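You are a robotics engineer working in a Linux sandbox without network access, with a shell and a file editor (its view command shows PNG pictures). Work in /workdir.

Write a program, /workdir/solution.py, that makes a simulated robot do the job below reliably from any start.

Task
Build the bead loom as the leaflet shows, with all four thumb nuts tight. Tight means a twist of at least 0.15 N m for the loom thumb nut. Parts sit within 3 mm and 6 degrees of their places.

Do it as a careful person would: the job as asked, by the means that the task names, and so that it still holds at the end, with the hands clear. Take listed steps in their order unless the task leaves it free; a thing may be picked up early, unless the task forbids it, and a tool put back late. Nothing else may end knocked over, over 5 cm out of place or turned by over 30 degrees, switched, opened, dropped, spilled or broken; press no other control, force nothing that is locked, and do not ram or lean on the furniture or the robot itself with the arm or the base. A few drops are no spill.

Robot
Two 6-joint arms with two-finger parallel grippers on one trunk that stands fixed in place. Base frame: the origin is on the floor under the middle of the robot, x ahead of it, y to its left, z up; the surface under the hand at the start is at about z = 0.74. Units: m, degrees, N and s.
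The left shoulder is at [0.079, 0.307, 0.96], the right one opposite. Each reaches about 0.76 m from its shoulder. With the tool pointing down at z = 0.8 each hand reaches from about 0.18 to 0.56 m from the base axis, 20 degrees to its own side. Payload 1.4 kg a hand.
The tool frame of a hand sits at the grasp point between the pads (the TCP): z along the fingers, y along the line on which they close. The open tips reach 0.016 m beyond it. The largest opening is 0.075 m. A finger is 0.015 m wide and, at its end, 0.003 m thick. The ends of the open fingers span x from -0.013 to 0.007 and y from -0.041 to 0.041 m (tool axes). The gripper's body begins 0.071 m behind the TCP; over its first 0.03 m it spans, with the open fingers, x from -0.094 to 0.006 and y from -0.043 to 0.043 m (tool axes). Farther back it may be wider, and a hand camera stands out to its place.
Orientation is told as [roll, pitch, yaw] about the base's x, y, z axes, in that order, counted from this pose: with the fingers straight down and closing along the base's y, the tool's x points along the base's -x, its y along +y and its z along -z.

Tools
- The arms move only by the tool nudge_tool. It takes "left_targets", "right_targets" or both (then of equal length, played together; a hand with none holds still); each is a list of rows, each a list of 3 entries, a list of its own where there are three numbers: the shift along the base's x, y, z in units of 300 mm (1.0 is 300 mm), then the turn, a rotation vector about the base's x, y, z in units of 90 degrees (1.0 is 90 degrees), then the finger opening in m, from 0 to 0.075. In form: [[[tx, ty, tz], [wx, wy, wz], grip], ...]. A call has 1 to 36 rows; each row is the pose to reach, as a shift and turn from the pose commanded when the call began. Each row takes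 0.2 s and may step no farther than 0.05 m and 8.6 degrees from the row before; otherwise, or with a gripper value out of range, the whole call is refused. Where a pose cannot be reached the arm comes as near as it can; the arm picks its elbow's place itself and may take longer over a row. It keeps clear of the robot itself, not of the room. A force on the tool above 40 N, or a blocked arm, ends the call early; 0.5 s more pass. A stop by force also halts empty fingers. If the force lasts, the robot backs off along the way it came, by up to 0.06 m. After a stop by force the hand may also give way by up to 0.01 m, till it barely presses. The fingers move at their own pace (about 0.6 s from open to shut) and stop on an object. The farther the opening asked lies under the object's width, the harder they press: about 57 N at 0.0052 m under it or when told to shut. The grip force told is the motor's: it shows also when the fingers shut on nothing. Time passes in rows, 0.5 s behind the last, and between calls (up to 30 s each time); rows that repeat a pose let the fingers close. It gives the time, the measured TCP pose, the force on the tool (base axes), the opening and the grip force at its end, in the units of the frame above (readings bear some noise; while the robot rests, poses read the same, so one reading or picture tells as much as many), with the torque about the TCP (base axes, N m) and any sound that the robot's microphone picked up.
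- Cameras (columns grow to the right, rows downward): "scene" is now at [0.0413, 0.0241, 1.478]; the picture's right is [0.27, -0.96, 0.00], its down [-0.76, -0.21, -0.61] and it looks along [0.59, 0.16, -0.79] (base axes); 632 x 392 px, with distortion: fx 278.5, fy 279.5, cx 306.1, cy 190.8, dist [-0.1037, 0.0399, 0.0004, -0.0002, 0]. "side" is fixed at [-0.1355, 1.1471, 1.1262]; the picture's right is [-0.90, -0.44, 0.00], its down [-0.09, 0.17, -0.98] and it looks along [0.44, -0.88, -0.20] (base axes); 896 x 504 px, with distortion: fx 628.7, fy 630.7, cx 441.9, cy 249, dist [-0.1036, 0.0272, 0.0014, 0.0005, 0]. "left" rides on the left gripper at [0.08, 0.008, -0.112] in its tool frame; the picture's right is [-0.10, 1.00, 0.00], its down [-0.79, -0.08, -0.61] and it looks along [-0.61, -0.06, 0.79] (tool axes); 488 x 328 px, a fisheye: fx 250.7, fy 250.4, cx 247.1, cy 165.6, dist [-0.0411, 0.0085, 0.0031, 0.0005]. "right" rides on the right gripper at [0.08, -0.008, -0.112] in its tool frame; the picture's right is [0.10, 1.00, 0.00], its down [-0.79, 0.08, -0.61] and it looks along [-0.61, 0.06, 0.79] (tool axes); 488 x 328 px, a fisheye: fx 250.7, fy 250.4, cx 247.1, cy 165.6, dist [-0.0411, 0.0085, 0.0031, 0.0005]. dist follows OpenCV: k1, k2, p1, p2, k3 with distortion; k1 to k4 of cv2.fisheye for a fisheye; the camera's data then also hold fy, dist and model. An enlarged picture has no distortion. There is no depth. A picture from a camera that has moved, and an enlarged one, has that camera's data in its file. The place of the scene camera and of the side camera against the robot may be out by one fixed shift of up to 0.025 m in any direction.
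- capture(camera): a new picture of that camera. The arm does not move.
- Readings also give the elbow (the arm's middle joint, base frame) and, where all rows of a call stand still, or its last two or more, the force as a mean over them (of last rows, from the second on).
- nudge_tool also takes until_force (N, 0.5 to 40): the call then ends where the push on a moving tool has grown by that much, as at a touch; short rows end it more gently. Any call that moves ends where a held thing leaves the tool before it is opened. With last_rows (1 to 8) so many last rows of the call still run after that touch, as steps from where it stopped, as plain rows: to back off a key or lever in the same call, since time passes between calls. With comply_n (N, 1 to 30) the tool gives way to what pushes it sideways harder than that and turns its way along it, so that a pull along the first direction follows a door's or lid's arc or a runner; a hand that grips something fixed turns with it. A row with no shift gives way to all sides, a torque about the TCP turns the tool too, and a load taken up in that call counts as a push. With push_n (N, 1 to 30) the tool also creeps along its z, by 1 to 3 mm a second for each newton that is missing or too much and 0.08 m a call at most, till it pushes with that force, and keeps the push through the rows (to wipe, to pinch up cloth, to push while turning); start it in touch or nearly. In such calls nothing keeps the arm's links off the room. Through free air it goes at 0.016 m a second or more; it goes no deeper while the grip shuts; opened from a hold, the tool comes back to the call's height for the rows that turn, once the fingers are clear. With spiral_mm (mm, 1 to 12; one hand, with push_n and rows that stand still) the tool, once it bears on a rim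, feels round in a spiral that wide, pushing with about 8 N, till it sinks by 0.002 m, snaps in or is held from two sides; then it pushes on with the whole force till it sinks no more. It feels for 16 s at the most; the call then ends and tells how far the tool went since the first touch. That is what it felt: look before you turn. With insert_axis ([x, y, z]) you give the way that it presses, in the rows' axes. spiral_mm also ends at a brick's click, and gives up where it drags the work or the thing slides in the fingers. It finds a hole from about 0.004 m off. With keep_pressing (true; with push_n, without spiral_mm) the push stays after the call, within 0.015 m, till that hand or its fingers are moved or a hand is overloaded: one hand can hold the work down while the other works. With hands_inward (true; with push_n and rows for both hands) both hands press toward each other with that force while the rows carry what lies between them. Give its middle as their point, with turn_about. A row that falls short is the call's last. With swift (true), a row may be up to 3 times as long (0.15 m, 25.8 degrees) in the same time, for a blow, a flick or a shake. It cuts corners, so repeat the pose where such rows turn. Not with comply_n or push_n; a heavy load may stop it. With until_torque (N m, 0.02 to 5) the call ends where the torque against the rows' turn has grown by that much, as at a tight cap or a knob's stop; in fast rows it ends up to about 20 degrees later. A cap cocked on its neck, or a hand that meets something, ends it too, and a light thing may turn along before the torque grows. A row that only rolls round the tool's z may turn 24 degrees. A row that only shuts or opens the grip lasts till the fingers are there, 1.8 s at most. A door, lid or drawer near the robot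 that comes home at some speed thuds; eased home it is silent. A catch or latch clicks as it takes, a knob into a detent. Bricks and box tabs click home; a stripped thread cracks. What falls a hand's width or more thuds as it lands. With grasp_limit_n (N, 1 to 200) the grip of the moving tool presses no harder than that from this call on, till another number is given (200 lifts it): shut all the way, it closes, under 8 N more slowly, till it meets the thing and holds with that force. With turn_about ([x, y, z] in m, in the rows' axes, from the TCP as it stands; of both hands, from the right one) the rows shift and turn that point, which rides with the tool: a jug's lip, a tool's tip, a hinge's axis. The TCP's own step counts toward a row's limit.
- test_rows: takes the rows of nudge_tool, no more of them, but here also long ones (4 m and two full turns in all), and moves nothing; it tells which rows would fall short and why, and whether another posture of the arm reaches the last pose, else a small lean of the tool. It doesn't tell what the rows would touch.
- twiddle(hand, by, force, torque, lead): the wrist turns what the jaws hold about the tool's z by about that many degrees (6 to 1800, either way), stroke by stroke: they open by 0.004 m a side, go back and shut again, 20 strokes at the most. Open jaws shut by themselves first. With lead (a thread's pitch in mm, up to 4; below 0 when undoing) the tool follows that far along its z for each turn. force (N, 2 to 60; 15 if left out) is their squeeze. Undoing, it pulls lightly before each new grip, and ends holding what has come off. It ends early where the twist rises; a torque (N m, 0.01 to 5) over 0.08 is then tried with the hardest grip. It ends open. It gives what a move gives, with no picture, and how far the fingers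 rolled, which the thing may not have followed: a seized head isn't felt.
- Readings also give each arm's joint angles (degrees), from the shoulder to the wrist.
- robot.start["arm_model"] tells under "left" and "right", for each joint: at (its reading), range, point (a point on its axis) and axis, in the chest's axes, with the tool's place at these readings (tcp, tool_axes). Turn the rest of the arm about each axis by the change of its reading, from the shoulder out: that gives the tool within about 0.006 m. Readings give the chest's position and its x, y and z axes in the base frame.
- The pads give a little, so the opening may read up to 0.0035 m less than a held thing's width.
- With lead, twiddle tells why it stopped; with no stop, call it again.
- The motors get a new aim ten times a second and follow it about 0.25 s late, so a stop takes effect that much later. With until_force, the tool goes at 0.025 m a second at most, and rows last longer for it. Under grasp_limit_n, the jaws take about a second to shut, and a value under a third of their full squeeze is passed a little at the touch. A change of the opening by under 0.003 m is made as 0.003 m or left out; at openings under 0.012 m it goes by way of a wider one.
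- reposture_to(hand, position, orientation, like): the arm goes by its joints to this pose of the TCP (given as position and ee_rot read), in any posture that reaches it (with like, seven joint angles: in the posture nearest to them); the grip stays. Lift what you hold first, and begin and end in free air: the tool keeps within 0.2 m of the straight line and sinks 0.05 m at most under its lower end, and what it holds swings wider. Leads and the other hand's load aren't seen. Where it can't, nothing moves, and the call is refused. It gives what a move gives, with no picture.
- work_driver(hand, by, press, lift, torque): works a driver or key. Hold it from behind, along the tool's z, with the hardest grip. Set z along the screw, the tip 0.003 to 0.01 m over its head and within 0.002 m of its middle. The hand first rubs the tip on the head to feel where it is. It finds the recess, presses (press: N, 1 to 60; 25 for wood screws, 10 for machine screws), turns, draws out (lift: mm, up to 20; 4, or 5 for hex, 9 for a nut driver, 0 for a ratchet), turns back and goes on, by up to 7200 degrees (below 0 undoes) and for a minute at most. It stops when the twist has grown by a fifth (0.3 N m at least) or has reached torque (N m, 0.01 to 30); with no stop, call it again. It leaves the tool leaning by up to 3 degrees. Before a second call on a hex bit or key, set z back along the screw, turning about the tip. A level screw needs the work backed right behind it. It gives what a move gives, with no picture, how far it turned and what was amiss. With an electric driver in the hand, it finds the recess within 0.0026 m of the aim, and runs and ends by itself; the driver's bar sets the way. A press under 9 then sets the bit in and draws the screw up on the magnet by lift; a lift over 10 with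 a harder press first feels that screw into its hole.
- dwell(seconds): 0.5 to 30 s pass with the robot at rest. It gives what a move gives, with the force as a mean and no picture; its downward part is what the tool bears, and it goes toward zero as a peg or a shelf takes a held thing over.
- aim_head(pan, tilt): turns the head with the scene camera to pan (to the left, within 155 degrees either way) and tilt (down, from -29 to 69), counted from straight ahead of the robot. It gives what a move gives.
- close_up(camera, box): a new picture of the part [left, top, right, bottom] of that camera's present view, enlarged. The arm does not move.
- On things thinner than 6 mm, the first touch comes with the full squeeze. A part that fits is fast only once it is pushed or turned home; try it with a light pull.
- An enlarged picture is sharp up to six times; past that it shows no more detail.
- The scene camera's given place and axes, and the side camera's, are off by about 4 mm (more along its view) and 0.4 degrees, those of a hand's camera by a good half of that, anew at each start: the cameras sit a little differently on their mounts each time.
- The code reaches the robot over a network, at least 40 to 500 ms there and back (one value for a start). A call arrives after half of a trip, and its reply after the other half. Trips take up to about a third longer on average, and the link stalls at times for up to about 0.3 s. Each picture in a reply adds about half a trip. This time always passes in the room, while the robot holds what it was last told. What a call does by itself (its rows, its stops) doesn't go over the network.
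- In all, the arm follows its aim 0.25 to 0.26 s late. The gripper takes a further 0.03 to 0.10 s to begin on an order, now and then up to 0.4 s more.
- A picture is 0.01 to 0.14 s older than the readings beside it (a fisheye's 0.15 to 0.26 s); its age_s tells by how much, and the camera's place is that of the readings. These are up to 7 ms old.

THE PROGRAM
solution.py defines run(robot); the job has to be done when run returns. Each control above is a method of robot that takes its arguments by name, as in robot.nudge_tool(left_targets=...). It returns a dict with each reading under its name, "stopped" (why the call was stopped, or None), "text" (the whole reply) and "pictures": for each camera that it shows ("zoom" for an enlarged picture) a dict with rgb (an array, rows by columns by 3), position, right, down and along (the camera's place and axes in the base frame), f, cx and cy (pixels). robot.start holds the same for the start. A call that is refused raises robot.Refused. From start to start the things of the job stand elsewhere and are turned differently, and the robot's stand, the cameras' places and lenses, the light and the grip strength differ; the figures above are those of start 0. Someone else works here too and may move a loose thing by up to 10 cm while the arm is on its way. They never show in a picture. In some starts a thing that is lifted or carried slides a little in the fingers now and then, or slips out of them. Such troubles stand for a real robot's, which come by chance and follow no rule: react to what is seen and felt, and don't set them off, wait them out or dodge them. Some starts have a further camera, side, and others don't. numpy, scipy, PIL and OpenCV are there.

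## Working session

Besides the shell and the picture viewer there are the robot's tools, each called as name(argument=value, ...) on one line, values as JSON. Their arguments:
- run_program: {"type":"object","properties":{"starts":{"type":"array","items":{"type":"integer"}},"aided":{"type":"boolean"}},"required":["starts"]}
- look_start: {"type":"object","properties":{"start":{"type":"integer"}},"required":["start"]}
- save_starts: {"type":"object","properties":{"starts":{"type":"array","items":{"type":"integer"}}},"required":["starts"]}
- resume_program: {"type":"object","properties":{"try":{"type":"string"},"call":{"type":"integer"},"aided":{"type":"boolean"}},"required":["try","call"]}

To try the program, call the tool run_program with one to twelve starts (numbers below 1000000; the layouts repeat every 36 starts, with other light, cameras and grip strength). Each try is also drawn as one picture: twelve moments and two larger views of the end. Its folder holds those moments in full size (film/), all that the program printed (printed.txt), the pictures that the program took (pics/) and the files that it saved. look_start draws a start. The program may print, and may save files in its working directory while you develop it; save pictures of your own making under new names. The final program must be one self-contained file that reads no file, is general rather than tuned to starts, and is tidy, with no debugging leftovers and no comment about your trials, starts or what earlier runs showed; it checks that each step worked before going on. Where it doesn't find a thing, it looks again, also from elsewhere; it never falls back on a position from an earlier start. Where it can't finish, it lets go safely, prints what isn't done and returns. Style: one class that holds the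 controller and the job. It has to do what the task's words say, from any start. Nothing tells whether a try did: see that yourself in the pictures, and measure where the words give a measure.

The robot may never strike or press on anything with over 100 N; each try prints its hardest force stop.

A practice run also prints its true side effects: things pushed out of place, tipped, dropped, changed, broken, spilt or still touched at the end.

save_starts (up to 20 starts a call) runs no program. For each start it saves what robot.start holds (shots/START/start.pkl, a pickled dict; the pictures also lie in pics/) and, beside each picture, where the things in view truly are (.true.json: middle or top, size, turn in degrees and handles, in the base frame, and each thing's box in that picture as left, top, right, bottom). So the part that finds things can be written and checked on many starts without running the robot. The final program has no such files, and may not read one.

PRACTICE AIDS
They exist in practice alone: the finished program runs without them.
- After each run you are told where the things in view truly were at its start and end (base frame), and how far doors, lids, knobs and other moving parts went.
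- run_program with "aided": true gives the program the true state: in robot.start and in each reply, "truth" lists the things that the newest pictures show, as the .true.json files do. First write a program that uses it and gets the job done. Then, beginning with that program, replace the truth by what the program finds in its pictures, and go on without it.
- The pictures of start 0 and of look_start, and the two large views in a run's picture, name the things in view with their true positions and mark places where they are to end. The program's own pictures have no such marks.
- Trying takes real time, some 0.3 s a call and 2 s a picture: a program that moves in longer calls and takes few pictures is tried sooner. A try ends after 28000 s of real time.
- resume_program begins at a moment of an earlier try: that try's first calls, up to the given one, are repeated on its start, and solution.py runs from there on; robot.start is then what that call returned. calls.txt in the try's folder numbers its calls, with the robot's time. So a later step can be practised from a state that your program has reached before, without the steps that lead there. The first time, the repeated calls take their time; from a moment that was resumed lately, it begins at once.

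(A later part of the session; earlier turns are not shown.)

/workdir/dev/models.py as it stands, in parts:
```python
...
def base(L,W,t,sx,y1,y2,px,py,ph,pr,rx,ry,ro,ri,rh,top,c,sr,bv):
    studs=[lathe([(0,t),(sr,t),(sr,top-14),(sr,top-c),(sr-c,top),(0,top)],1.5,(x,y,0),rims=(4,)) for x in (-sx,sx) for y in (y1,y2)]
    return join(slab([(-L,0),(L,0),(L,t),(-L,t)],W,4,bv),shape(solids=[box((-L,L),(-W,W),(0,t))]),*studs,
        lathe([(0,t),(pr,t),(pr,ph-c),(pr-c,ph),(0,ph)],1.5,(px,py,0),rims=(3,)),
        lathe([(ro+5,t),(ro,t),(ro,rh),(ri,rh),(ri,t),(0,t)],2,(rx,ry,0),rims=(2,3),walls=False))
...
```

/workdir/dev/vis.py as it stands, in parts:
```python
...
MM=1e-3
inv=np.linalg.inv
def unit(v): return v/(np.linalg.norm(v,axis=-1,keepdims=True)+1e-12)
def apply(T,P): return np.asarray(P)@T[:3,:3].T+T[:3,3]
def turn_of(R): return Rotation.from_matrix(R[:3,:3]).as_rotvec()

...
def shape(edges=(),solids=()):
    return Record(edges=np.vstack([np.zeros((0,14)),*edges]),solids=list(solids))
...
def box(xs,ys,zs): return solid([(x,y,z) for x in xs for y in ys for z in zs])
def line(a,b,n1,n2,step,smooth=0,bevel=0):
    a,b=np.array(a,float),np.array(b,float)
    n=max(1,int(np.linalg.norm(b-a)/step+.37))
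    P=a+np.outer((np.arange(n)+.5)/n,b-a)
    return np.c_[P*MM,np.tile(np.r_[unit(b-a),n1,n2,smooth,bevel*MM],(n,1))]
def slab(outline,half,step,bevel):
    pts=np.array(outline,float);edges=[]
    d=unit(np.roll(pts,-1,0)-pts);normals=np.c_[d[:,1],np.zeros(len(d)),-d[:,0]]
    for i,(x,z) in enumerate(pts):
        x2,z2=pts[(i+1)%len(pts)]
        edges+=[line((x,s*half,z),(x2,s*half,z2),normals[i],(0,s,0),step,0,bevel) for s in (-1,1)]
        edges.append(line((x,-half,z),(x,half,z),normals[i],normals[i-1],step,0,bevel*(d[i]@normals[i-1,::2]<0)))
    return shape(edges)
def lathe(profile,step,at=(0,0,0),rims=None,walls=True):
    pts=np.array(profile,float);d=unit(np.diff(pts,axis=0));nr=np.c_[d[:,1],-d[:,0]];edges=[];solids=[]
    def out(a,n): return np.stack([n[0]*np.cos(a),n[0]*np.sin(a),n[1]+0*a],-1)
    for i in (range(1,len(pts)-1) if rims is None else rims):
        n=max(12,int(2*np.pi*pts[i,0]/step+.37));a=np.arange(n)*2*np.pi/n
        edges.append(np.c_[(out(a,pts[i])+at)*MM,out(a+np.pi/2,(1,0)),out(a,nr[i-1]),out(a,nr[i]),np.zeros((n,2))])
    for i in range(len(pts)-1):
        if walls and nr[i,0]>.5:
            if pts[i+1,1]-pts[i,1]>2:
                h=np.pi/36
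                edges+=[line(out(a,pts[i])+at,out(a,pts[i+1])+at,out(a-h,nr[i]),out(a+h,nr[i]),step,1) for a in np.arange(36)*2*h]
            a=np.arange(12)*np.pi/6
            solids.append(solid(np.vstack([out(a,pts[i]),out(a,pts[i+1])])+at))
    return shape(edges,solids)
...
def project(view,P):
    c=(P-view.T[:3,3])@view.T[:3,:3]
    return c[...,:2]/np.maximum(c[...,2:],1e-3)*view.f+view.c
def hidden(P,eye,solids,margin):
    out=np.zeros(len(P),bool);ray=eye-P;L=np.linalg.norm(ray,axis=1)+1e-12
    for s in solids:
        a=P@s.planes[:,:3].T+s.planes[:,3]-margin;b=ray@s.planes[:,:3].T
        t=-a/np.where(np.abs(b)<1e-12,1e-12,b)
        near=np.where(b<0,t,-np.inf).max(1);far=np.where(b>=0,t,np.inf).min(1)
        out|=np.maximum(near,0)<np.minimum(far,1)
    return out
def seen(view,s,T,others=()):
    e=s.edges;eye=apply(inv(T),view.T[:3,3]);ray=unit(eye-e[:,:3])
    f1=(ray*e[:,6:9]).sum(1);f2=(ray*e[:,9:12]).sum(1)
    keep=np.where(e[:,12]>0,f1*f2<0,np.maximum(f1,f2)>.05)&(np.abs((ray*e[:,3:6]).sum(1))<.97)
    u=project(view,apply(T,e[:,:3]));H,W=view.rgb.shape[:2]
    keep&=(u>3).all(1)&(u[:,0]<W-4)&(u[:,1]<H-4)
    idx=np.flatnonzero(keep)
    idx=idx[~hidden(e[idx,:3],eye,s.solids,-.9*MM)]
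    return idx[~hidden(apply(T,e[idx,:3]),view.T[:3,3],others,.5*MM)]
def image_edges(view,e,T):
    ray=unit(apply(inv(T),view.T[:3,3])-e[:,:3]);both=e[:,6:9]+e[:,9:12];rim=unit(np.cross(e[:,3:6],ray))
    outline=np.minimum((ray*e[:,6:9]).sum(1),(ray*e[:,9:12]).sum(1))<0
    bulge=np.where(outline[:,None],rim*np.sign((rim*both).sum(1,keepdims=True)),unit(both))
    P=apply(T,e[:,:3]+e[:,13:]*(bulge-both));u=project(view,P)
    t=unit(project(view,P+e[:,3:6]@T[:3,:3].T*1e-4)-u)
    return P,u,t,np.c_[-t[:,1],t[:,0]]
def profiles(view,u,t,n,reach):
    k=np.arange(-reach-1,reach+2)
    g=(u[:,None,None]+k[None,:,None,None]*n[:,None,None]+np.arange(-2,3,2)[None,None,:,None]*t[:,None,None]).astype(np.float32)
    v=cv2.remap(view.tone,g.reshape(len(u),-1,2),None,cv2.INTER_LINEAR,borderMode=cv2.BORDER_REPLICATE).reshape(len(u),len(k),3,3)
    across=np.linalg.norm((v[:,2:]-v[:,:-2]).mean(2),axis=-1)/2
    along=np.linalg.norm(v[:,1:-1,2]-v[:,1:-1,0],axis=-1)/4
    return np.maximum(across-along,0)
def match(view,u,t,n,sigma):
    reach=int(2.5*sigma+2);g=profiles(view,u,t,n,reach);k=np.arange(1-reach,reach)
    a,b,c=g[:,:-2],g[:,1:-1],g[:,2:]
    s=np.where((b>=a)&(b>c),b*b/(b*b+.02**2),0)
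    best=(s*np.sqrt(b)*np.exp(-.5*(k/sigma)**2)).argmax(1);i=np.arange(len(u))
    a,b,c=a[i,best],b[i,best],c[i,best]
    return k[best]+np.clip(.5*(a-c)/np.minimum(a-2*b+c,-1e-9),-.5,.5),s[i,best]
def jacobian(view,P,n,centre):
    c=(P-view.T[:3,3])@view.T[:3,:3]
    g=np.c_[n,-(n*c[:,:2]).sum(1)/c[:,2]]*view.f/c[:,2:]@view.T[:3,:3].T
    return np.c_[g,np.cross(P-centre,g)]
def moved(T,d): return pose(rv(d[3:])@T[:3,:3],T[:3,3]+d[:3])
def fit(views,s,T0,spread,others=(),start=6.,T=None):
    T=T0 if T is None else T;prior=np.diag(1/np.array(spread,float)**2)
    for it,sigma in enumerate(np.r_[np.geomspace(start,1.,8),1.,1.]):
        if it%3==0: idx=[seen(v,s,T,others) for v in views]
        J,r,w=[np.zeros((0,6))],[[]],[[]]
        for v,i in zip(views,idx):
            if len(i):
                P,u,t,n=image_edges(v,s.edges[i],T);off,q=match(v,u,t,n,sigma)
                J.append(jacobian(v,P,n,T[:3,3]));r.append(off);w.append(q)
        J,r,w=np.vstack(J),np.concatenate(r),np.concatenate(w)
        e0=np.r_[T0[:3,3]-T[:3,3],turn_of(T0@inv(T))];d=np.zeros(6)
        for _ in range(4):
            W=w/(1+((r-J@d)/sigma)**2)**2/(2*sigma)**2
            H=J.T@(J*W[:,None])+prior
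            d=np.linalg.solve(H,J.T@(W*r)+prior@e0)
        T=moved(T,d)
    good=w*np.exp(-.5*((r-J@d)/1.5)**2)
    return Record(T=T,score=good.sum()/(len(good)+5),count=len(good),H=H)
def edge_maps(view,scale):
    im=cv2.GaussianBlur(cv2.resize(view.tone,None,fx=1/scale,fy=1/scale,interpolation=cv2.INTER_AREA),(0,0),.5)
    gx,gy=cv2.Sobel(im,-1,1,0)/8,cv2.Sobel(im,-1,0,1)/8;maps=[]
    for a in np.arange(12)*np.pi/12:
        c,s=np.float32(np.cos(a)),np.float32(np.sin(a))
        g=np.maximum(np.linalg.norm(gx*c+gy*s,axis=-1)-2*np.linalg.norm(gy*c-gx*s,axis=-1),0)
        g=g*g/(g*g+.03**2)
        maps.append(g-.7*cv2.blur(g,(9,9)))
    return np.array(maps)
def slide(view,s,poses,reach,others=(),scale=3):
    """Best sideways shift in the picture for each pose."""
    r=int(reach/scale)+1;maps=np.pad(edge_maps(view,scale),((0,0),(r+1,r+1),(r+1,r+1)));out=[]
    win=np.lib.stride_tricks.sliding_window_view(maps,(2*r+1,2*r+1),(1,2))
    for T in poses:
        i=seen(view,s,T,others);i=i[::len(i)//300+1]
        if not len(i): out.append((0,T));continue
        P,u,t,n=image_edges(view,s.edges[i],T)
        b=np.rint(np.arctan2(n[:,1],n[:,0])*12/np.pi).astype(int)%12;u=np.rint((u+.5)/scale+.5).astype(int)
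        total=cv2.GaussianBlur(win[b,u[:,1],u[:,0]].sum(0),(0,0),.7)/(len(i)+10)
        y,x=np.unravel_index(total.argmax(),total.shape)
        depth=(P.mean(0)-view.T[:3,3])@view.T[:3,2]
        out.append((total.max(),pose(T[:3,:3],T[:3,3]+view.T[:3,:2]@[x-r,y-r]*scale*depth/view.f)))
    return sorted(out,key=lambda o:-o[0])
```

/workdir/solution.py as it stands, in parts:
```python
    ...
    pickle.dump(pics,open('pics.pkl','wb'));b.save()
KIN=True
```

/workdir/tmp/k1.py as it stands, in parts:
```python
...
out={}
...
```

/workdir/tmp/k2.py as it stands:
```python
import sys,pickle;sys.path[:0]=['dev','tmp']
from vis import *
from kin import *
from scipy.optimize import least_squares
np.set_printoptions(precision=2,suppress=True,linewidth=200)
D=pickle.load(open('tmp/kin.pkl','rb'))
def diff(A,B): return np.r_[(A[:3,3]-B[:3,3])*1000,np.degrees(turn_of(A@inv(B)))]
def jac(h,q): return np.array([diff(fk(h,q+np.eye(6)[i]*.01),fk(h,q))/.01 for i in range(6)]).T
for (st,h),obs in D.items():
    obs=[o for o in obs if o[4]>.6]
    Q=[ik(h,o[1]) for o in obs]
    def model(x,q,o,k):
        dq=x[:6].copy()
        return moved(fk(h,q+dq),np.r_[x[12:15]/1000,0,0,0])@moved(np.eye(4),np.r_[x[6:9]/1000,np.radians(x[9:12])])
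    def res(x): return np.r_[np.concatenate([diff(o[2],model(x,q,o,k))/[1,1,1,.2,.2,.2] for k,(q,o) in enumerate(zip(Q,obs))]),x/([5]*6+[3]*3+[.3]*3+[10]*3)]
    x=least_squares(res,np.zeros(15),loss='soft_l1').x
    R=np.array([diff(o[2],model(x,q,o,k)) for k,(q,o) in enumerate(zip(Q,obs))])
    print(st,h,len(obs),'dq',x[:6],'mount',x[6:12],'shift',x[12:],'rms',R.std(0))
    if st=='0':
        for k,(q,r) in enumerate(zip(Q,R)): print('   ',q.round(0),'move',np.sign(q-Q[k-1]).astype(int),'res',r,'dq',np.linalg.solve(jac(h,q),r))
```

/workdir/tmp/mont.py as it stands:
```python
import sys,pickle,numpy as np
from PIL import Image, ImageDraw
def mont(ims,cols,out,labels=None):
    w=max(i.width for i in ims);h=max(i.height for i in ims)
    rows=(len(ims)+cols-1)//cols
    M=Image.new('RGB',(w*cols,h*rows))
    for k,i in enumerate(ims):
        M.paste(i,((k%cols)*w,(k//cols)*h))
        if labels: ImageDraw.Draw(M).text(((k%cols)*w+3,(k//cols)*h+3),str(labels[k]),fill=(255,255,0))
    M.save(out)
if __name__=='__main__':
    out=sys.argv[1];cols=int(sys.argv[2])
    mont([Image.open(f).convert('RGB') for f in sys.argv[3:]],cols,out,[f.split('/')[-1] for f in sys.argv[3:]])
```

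View /workdir/tmp/a.png

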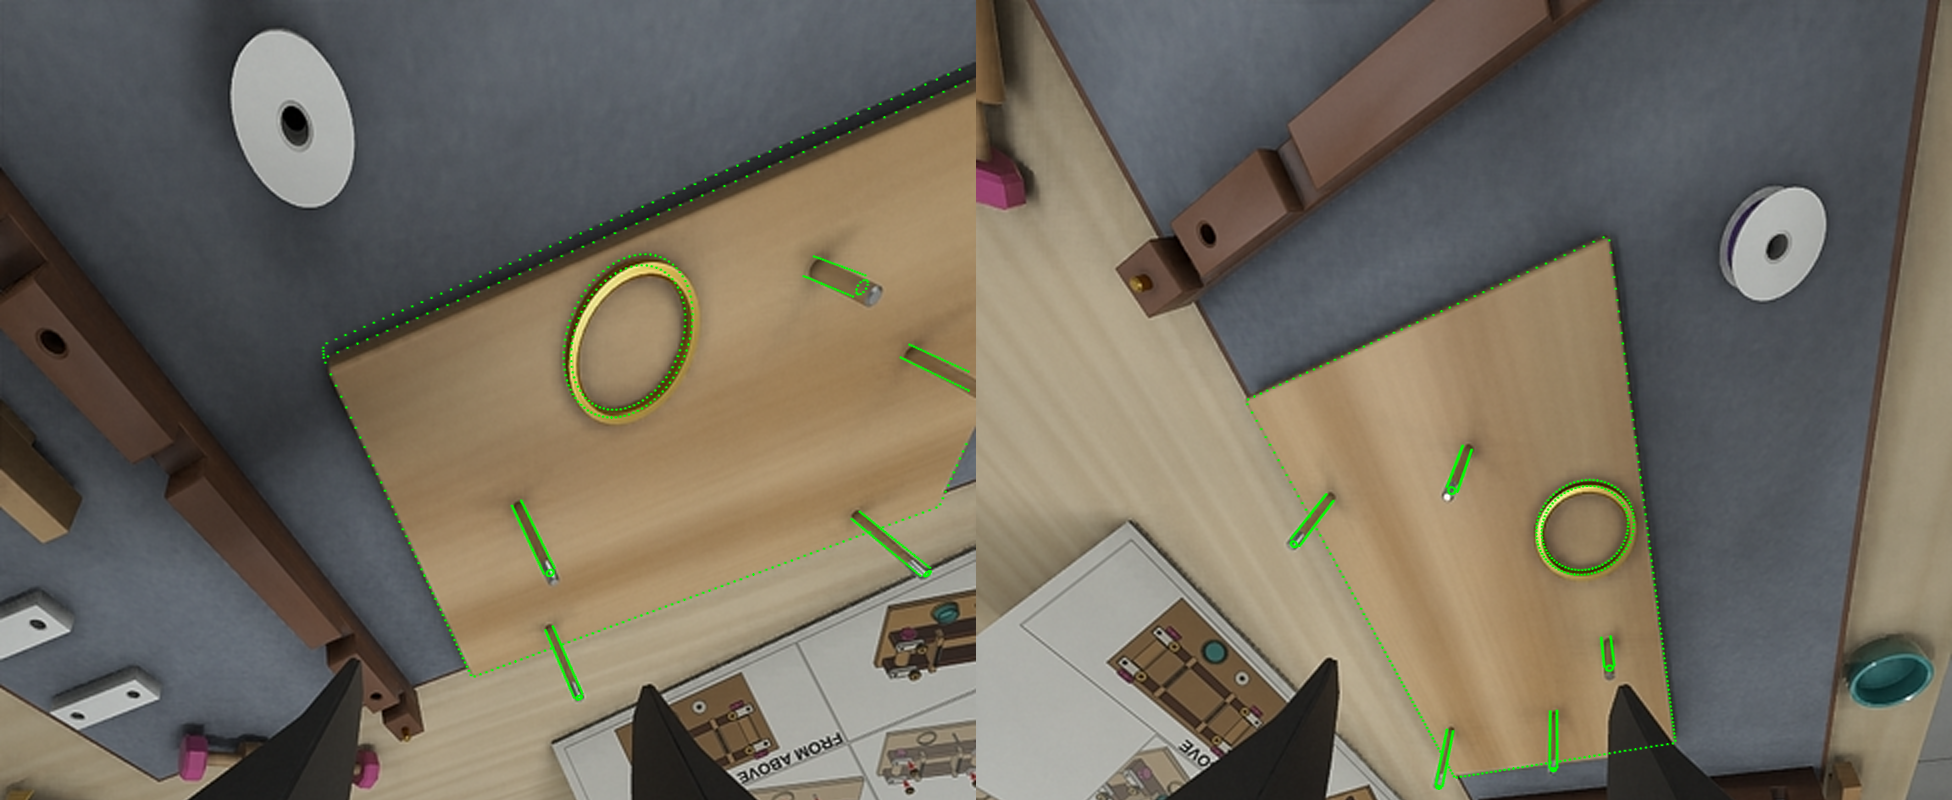

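```bash
cd /workdir; python3 - <<'EOF'
s=open('dev/vis.py').read()
s=s.replace("np.r_[unit(b-a),n1","np.r_[(b-a)/n*MM,n1").replace("out(a+np.pi/2,(1,0)),","out(a+np.pi/2,(2*np.pi*pts[i,0]/n*MM,0)),")
i=s.index("def seen(");j=s.index("def image_edges")
s=s[:i]+'''def seen(view,s,T,others=(),most=500):
    e=s.edges;eye=apply(inv(T),view.T[:3,3]);ray=unit(eye-e[:,:3])
    f1=(ray*e[:,6:9]).sum(1);f2=(ray*e[:,9:12]).sum(1)
    idx=np.flatnonzero(np.where(e[:,12]>0,f1*f2<0,np.maximum(f1,f2)>.05))
    P=apply(T,e[idx,:3]);u=project(view,P);H,W=view.rgb.shape[:2]
    length=np.linalg.norm(project(view,P+e[idx,3:6]@T[:3,:3].T)-u,axis=1)
    length*=(u>3).all(1)&(u[:,0]<W-4)&(u[:,1]<H-4)
    idx=idx[np.diff(np.floor(np.cumsum(length)/max(3,length.sum()/most)),prepend=0)>0]
    idx=idx[~hidden(e[idx,:3],eye,s.solids,-.9*MM)]
    return idx[~hidden(apply(T,e[idx,:3]),view.T[:3,3],others,.5*MM)]
'''+s[j:]
s=s.replace("T[:3,:3].T*1e-4)-u)","T[:3,:3].T*.1)-u)")
s=s.replace("b*b/(b*b+.02**2),0)","b/(b+.05),0)").replace("(s*np.sqrt(b)*np.exp","(s*np.exp")
i=s.index("def fit(");j=s.index("def edge_maps")
s=s[:i]+'''def fit(views,s,T0,spread,others=(),start=4.,T=None):
    T=T0 if T is None else T;prior=np.diag(1/np.array(spread,float)**2) if np.ndim(spread)==1 else spread
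    rng=np.random.default_rng(0)
    for scatter in [start]*(start>2)+[min(start,2.),0,0]:
        reach=int(3*scatter+5);J,S=[np.zeros((0,6))],[np.zeros((0,2*reach+1))]
        for v in views:
            i=seen(v,s,T,others)
            if len(i):
                P,u,t,n=image_edges(v,s.edges[i],T);g=profiles(v,u,t,n,reach)
                J.append(jacobian(v,P,n,T[:3,3]));S.append(g/(g+.07))
        J,S=np.vstack(J),np.vstack(S);N=len(J)
        if N<8: return Record(T=T,score=0.,count=N,H=prior,gain=0.)
        JJ=(J[:,:,None]*J[:,None]).reshape(N,36);e0=np.r_[T0[:3,3]-T[:3,3],turn_of(T0@inv(T))]
        cloud=inv(J.T@J/N/(scatter**2/3+1e-6)+prior)
        d=rng.standard_normal((80 if scatter else 1,6))@np.linalg.cholesky(cloud).T;d[0]=0
        row=np.arange(N)*(2*reach+1)
        for sigma in ((2,1.3,.8) if scatter>2 else (1.2,.7) if scatter else (.6,)):
            A=gaussian_filter1d(S,sigma,axis=1,mode='nearest');G=np.gradient(A,axis=1);width=sigma**2+1.5
            A,G=A.ravel(),G.ravel()
            for _ in range(6):
                k=np.clip(d@J.T+reach,0,2*reach-1e-6);i=k.astype(int);k-=i;i+=row
                a=A[i];g=G[i]*(1-k)+G[i+1]*k
                H=TRUST/width*(a@JJ).reshape(-1,6,6)+prior
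                d=d+1.5*np.linalg.solve(H,(TRUST*g@J+(e0-d)@prior)[...,None])[...,0]
        k=np.clip(d@J.T+reach,0,2*reach-1e-6);i=k.astype(int);k-=i;i+=row
        a=(A[i]*(1-k)+A[i+1]*k).sum(1);gain=TRUST*a-.5*(((d-e0)@prior)*(d-e0)).sum(1);b=gain.argmax()
        T=moved(T,d[b])
    return Record(T=T,score=a[b]/(N+5),count=N,H=H[b],gain=gain[b]/TRUST-S.mean()*N)
'''+s[j:]
s=s.replace("MM=1e-3","from scipy.ndimage import gaussian_filter1d\nMM=1e-3\nTRUST=.5")
s=s.replace("i=seen(view,s,T,others);i=i[::len(i)//300+1]","i=seen(view,s,T,others,200)")
open('dev/vis.py','w').write(s)
s=open('dev/models.py').read()
s=s.replace("slab([(-L,0),(L,0),(L,t),(-L,t)],W,4,bv)","slab([(-L,4),(L,4),(L,t),(-L,t)],W,3,bv)").replace("box((-L,L),(-W,W),(0,t))","box((-L,L),(-W,W),(4,t))")
open('dev/models.py','w').write(s)
EOF
export OMP_NUM_THREADS=1 OPENBLAS_NUM_THREADS=1; time python3 tmp/k1.py 0 1 7 9 13 16 >/dev/null; python3 tmp/k2.py | cut -c1-170
```

```text
real	1m18.018s
user	1m17.516s
sys	0m0.412s
Traceback (most recent call last):
  File "/workdir/tmp/k2.py", line 16, in <module>
    x=least_squares(res,np.zeros(15),loss='soft_l1').x
      ~~~~~~~~~~~~~^^^^^^^^^^^^^^^^^^^^^^^^^^^^^^^^^
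  File "/workdir/tmp/k2.py", line 15, in res
    def res(x): return np.r_[np.concatenate([diff(o[2],model(x,q,o,k))/[1,1,1,.2,.2,.2] for k,(q,o) in enumerate(zip(Q,obs))]),x/([5]*6+[3]*3+[.3]*3+[10]*3)]
                             ~~~~~~~~~~~~~~^^^^^^^^^^^^^^^^^^^^^^^^^^^^^^^^^^^^^^^^^^^^^^^^^^^^^^^^^^^^^^^^^^^^^^^^^^^^^^^^^^^
ValueError: need at least one array to concatenate
```

```bash
cd /workdir; export OMP_NUM_THREADS=1 OPENBLAS_NUM_THREADS=1; sed -i 's/o\[4\]>.6/o[4]>.2/; s/if st==.0.:/if st=="9":/' tmp/k2.py; sed -i "s/'move',np.sign(q-Q\[k-1\]).astype(int),'res',r,'dq',np.linalg.solve(jac(h,q),r)/'move',np.sign(q-Q[k-1]).astype(int),'res',r,round(obs[k][4],2)/" tmp/k2.py;  python3 tmp/k2.py | cut -c1-170
```

```text
0 left 16 dq [-0.95 -0.27  0.99  0.22  3.53 -3.17] mount [-3.62  0.39 -1.72  0.28 -0.31  0.01] shift [ 4.84 -6.54  0.08] rms [1.5  0.99 1.55 0.24 0.49 0.2 ]
0 right 16 dq [ 0.02  0.11  1.62 -0.19  0.29 -0.49] mount [-3.18 -1.48  1.82 -0.27 -0.22  0.01] shift [ 8.07 -0.13  5.33] rms [1.39 0.94 1.31 0.19 0.44 0.15]
1 left 16 dq [-0.73  0.38  0.34  0.85  2.74  0.46] mount [ 0.9   2.06  0.95  0.57  0.25 -0.02] shift [ 6.4  -4.3   3.64] rms [1.45 0.9  1.66 0.21 0.55 0.16]
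1 right 16 dq [-0.14  0.02  1.65 -2.78  0.68 -0.68] mount [ 2.98 -1.56 -1.65 -0.27 -0.27  0.01] shift [-3.51 -0.75  9.  ] rms [2.19 1.03 1.97 0.29 0.71 0.15]
7 left 16 dq [-0.01  0.09  0.56  0.28  0.48  2.86] mount [ 1.19  1.59 -5.98  0.05 -0.15 -0.02] shift [ 4.47 -0.22 -0.3 ] rms [0.86 0.86 1.13 0.2  0.49 0.15]
7 right 16 dq [-0.7   0.34  1.05 -1.74  1.58  1.09] mount [-0.19 -0.69  1.63 -0.58 -0.1   0.  ] shift [-2.44  0.74  6.79] rms [3.07 1.73 3.36 0.31 0.93 0.17]
9 left 16 dq [ 0.07 -0.2   0.51  5.37 -0.19 -0.9 ] mount [ 2.15  0.02 -2.75  0.2   0.01  0.  ] shift [21.13  3.35 -3.16] rms [1.51 1.17 1.87 0.23 0.61 0.14]
    [-25.  30.  91.  26.   3. -63.] move [-1  1 -1 -1  1 -1] res [ 2.44  0.23  3.87  0.13  1.2  -0.02] 0.53
    [-30.  21.  92.  39.   3. -62.] move [-1 -1  1  1 -1  1] res [ 1.95  0.    1.47 -0.    0.46  0.17] 0.58
    [-36.  48.  50.  78.   1. -61.] move [-1  1 -1  1 -1  1] res [4.16 0.04 0.95 0.1  0.54 0.4 ] 0.57
    [-36.   3. 116.  38.   3. -60.] move [-1 -1  1 -1  1  1] res [-0.16 -0.4  -1.5  -0.19 -0.48 -0.01] 0.55
    [-30.  26.  86.  41.   2. -46.] move [ 1  1 -1  1 -1  1] res [ 0.52 -1.42  0.94 -0.13  0.16 -0.03] 0.57
    [-37.  11. 102.  33.   3. -41.] move [-1 -1  1 -1  1  1] res [-0.94  1.82 -2.24 -0.35 -0.49  0.07] 0.57
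    [-36.  45.  51.  55.   2. -40.] move [ 1  1 -1  1 -1  1] res [-0.45 -1.24 -2.38  0.6   0.99 -0.21] 0.54
    [-36.  30.  75.  52.   1. -12.] move [-1 -1  1 -1 -1  1] res [-1.21 -1.   -1.63  0.23 -0.45 -0.05] 0.58
    [-40.  46.  51.  59.  -0.   9.] move [-1  1 -1  1 -1  1] res [-0.78  2.14 -4.39  0.19 -0.75  0.1 ] 0.59
    [-31.  14.  93.  55.  -0.  11.] move [ 1 -1  1 -1 -1  1] res [ 0.19 -0.65 -1.46 -0.   -0.54 -0.02] 0.57
    [-24.  28.  80.  43.  -2.  51.] move [ 1  1 -1 -1 -1  1] res [-1.55 -0.44  0.18  0.14 -0.1  -0.16] 0.59
    [-20.  33.  70.  49.  -2.  55.] move [ 1  1 -1  1 -1  1] res [ 0.04 -0.48  0.38 -0.    0.3  -0.07] 0.6
    [-16.   4. 109.  40.  -4.  88.] move [ 1 -1  1 -1 -1  1] res [-0.66  0.14  0.39 -0.24 -0.14 -0.08] 0.59
    [-13. -20. 134.  37.  -6.  99.] move [ 1 -1  1 -1 -1  1] res [-0.3   0.1   0.24 -0.28 -0.21 -0.07] 0.58
    [-24.  40.  68.  40.  -3. 103.] move [-1  1 -1  1  1  1] res [2.24 1.77 0.44 0.29 1.2  0.07] 0.6
    [-25.  13. 109.  39.  -3. 104.] move [-1 -1  1 -1  1  1] res [ 0.01  2.42  0.73 -0.09 -0.03  0.15] 0.61
9 right 16 dq [-0.16  0.12  1.17 -3.44 -0.18 -0.29] mount [ 1.64  1.58 -3.81 -0.3  -0.12 -0.01] shift [-7.83  2.44  5.07] rms [2.21 1.2  2.93 0.34 0.79 0.17]
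    [ 21.  40.  70.  57.   1. -72.] move [-1 -1  1 -1  1 -1] res [ 0.16 -0.54  0.66 -0.26  0.19 -0.17] 0.59
    [ 31.  27.  76.  72.   1. -72.] move [ 1 -1  1  1 -1  1] res [-0.42 -2.19 -0.45  0.34 -0.01  0.03] 0.58
    [ 26.  29.  75.  45.   2. -56.] move [-1  1 -1 -1  1  1] res [-1.55 -0.83  1.16  0.04  0.16  0.37] 0.59
    [ 19.   8. 111.  37.   3. -53.] move [-1 -1  1 -1  1  1] res [ 0.25  0.32  0.02  0.13 -0.37  0.21] 0.58
    [ 20.  13. 103.  46.   2. -35.] move [ 1  1 -1  1 -1  1] res [ 0.43 -0.22 -0.04  0.15 -0.38 -0.24] 0.59
    [ 16.  21.  93.  36.   2. -34.] move [-1  1 -1 -1 -1  1] res [-1.36  0.69  0.99 -0.05 -0.32 -0.  ] 0.58
    [ 42.  22.  97.  32.   1. -14.] move [ 1  1  1 -1 -1  1] res [ 0.38  0.46 -0.27 -0.31 -0.22 -0.15] 0.58
    [40. 41. 51. 75.  0. -9.] move [-1  1 -1  1 -1  1] res [-3.41  0.5  -0.89 -0.12 -0.15  0.06] 0.58
    [31. 50. 56. 41. -2. 33.] move [-1  1  1 -1 -1  1] res [-0.18  0.02 -0.26 -0.02  0.62  0.34] 0.52
    [45. 33. 78. 39. -2. 33.] move [ 1 -1  1 -1 -1  1] res [-1.87  0.2  -0.8  -0.13 -0.17  0.09] 0.58
    [29. 38. 56. 72. -1. 36.] move [-1  1 -1  1  1  1] res [ 3.72  1.62  9.32 -0.8   1.93 -0.12] 0.57
    [44. 32. 89. 29. -2. 53.] move [ 1 -1  1 -1 -1  1] res [ 0.51 -0.02 -1.23 -0.01 -0.06 -0.05] 0.58
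    [ 45.  11. 111.  36.  -3.  73.] move [ 1 -1  1  1 -1  1] res [-0.9  -0.13 -0.49  0.36 -0.28 -0.2 ] 0.57
    [35. 33. 69. 57. -2. 74.] move [-1  1 -1  1  1  1] res [ 6.49  2.51  7.46 -0.87  2.34  0.05] 0.58
    [ 41.  18. 109.  26.  -3.  79.] move [ 1 -1  1 -1 -1  1] res [ 0.33 -0.42  0.22  0.26 -0.01 -0.11] 0.58
    [42. 52. 41. 59. -2. 81.] move [ 1  1 -1  1  1  1] res [ 1.31 -2.63 -1.07  0.15  0.9   0.05] 0.58
13 left 16 dq [ 0.24 -0.12  0.99  1.39 -1.01  2.37] mount [-1.01 -0.9  -0.63  0.22 -0.   -0.  ] shift [9.74 3.22 1.55] rms [1.42 0.97 1.58 0.27 0.6  0.17]
13 right 16 dq [ 0.54  0.37  1.4  -2.96 -2.54  0.74] mount [-0.6   0.09 -1.01 -0.1  -0.49 -0.  ] shift [-5.57  3.35 10.23] rms [1.29 1.33 1.01 0.24 0.33 0.13]
16 left 16 dq [ 0.24 -0.19  0.6  -1.   -0.98  5.67] mount [ 2.24  2.97 -1.95 -0.02 -0.19 -0.03] shift [-3.74  4.92 -0.5 ] rms [1.68 1.14 1.3  0.34 0.69 0.15]
16 right 16 dq [ 0.31  0.28  0.93 -0.04 -1.6   0.06] mount [-1.6   1.    1.32 -0.26 -0.18 -0.01] shift [5.12 2.99 4.06] rms [1.15 1.03 1.08 0.17 0.37 0.15]
```

```bash
cd /workdir; sed -i 's/^KIN=True/KIN=False/' solution.py
```

```text
(no output)
```

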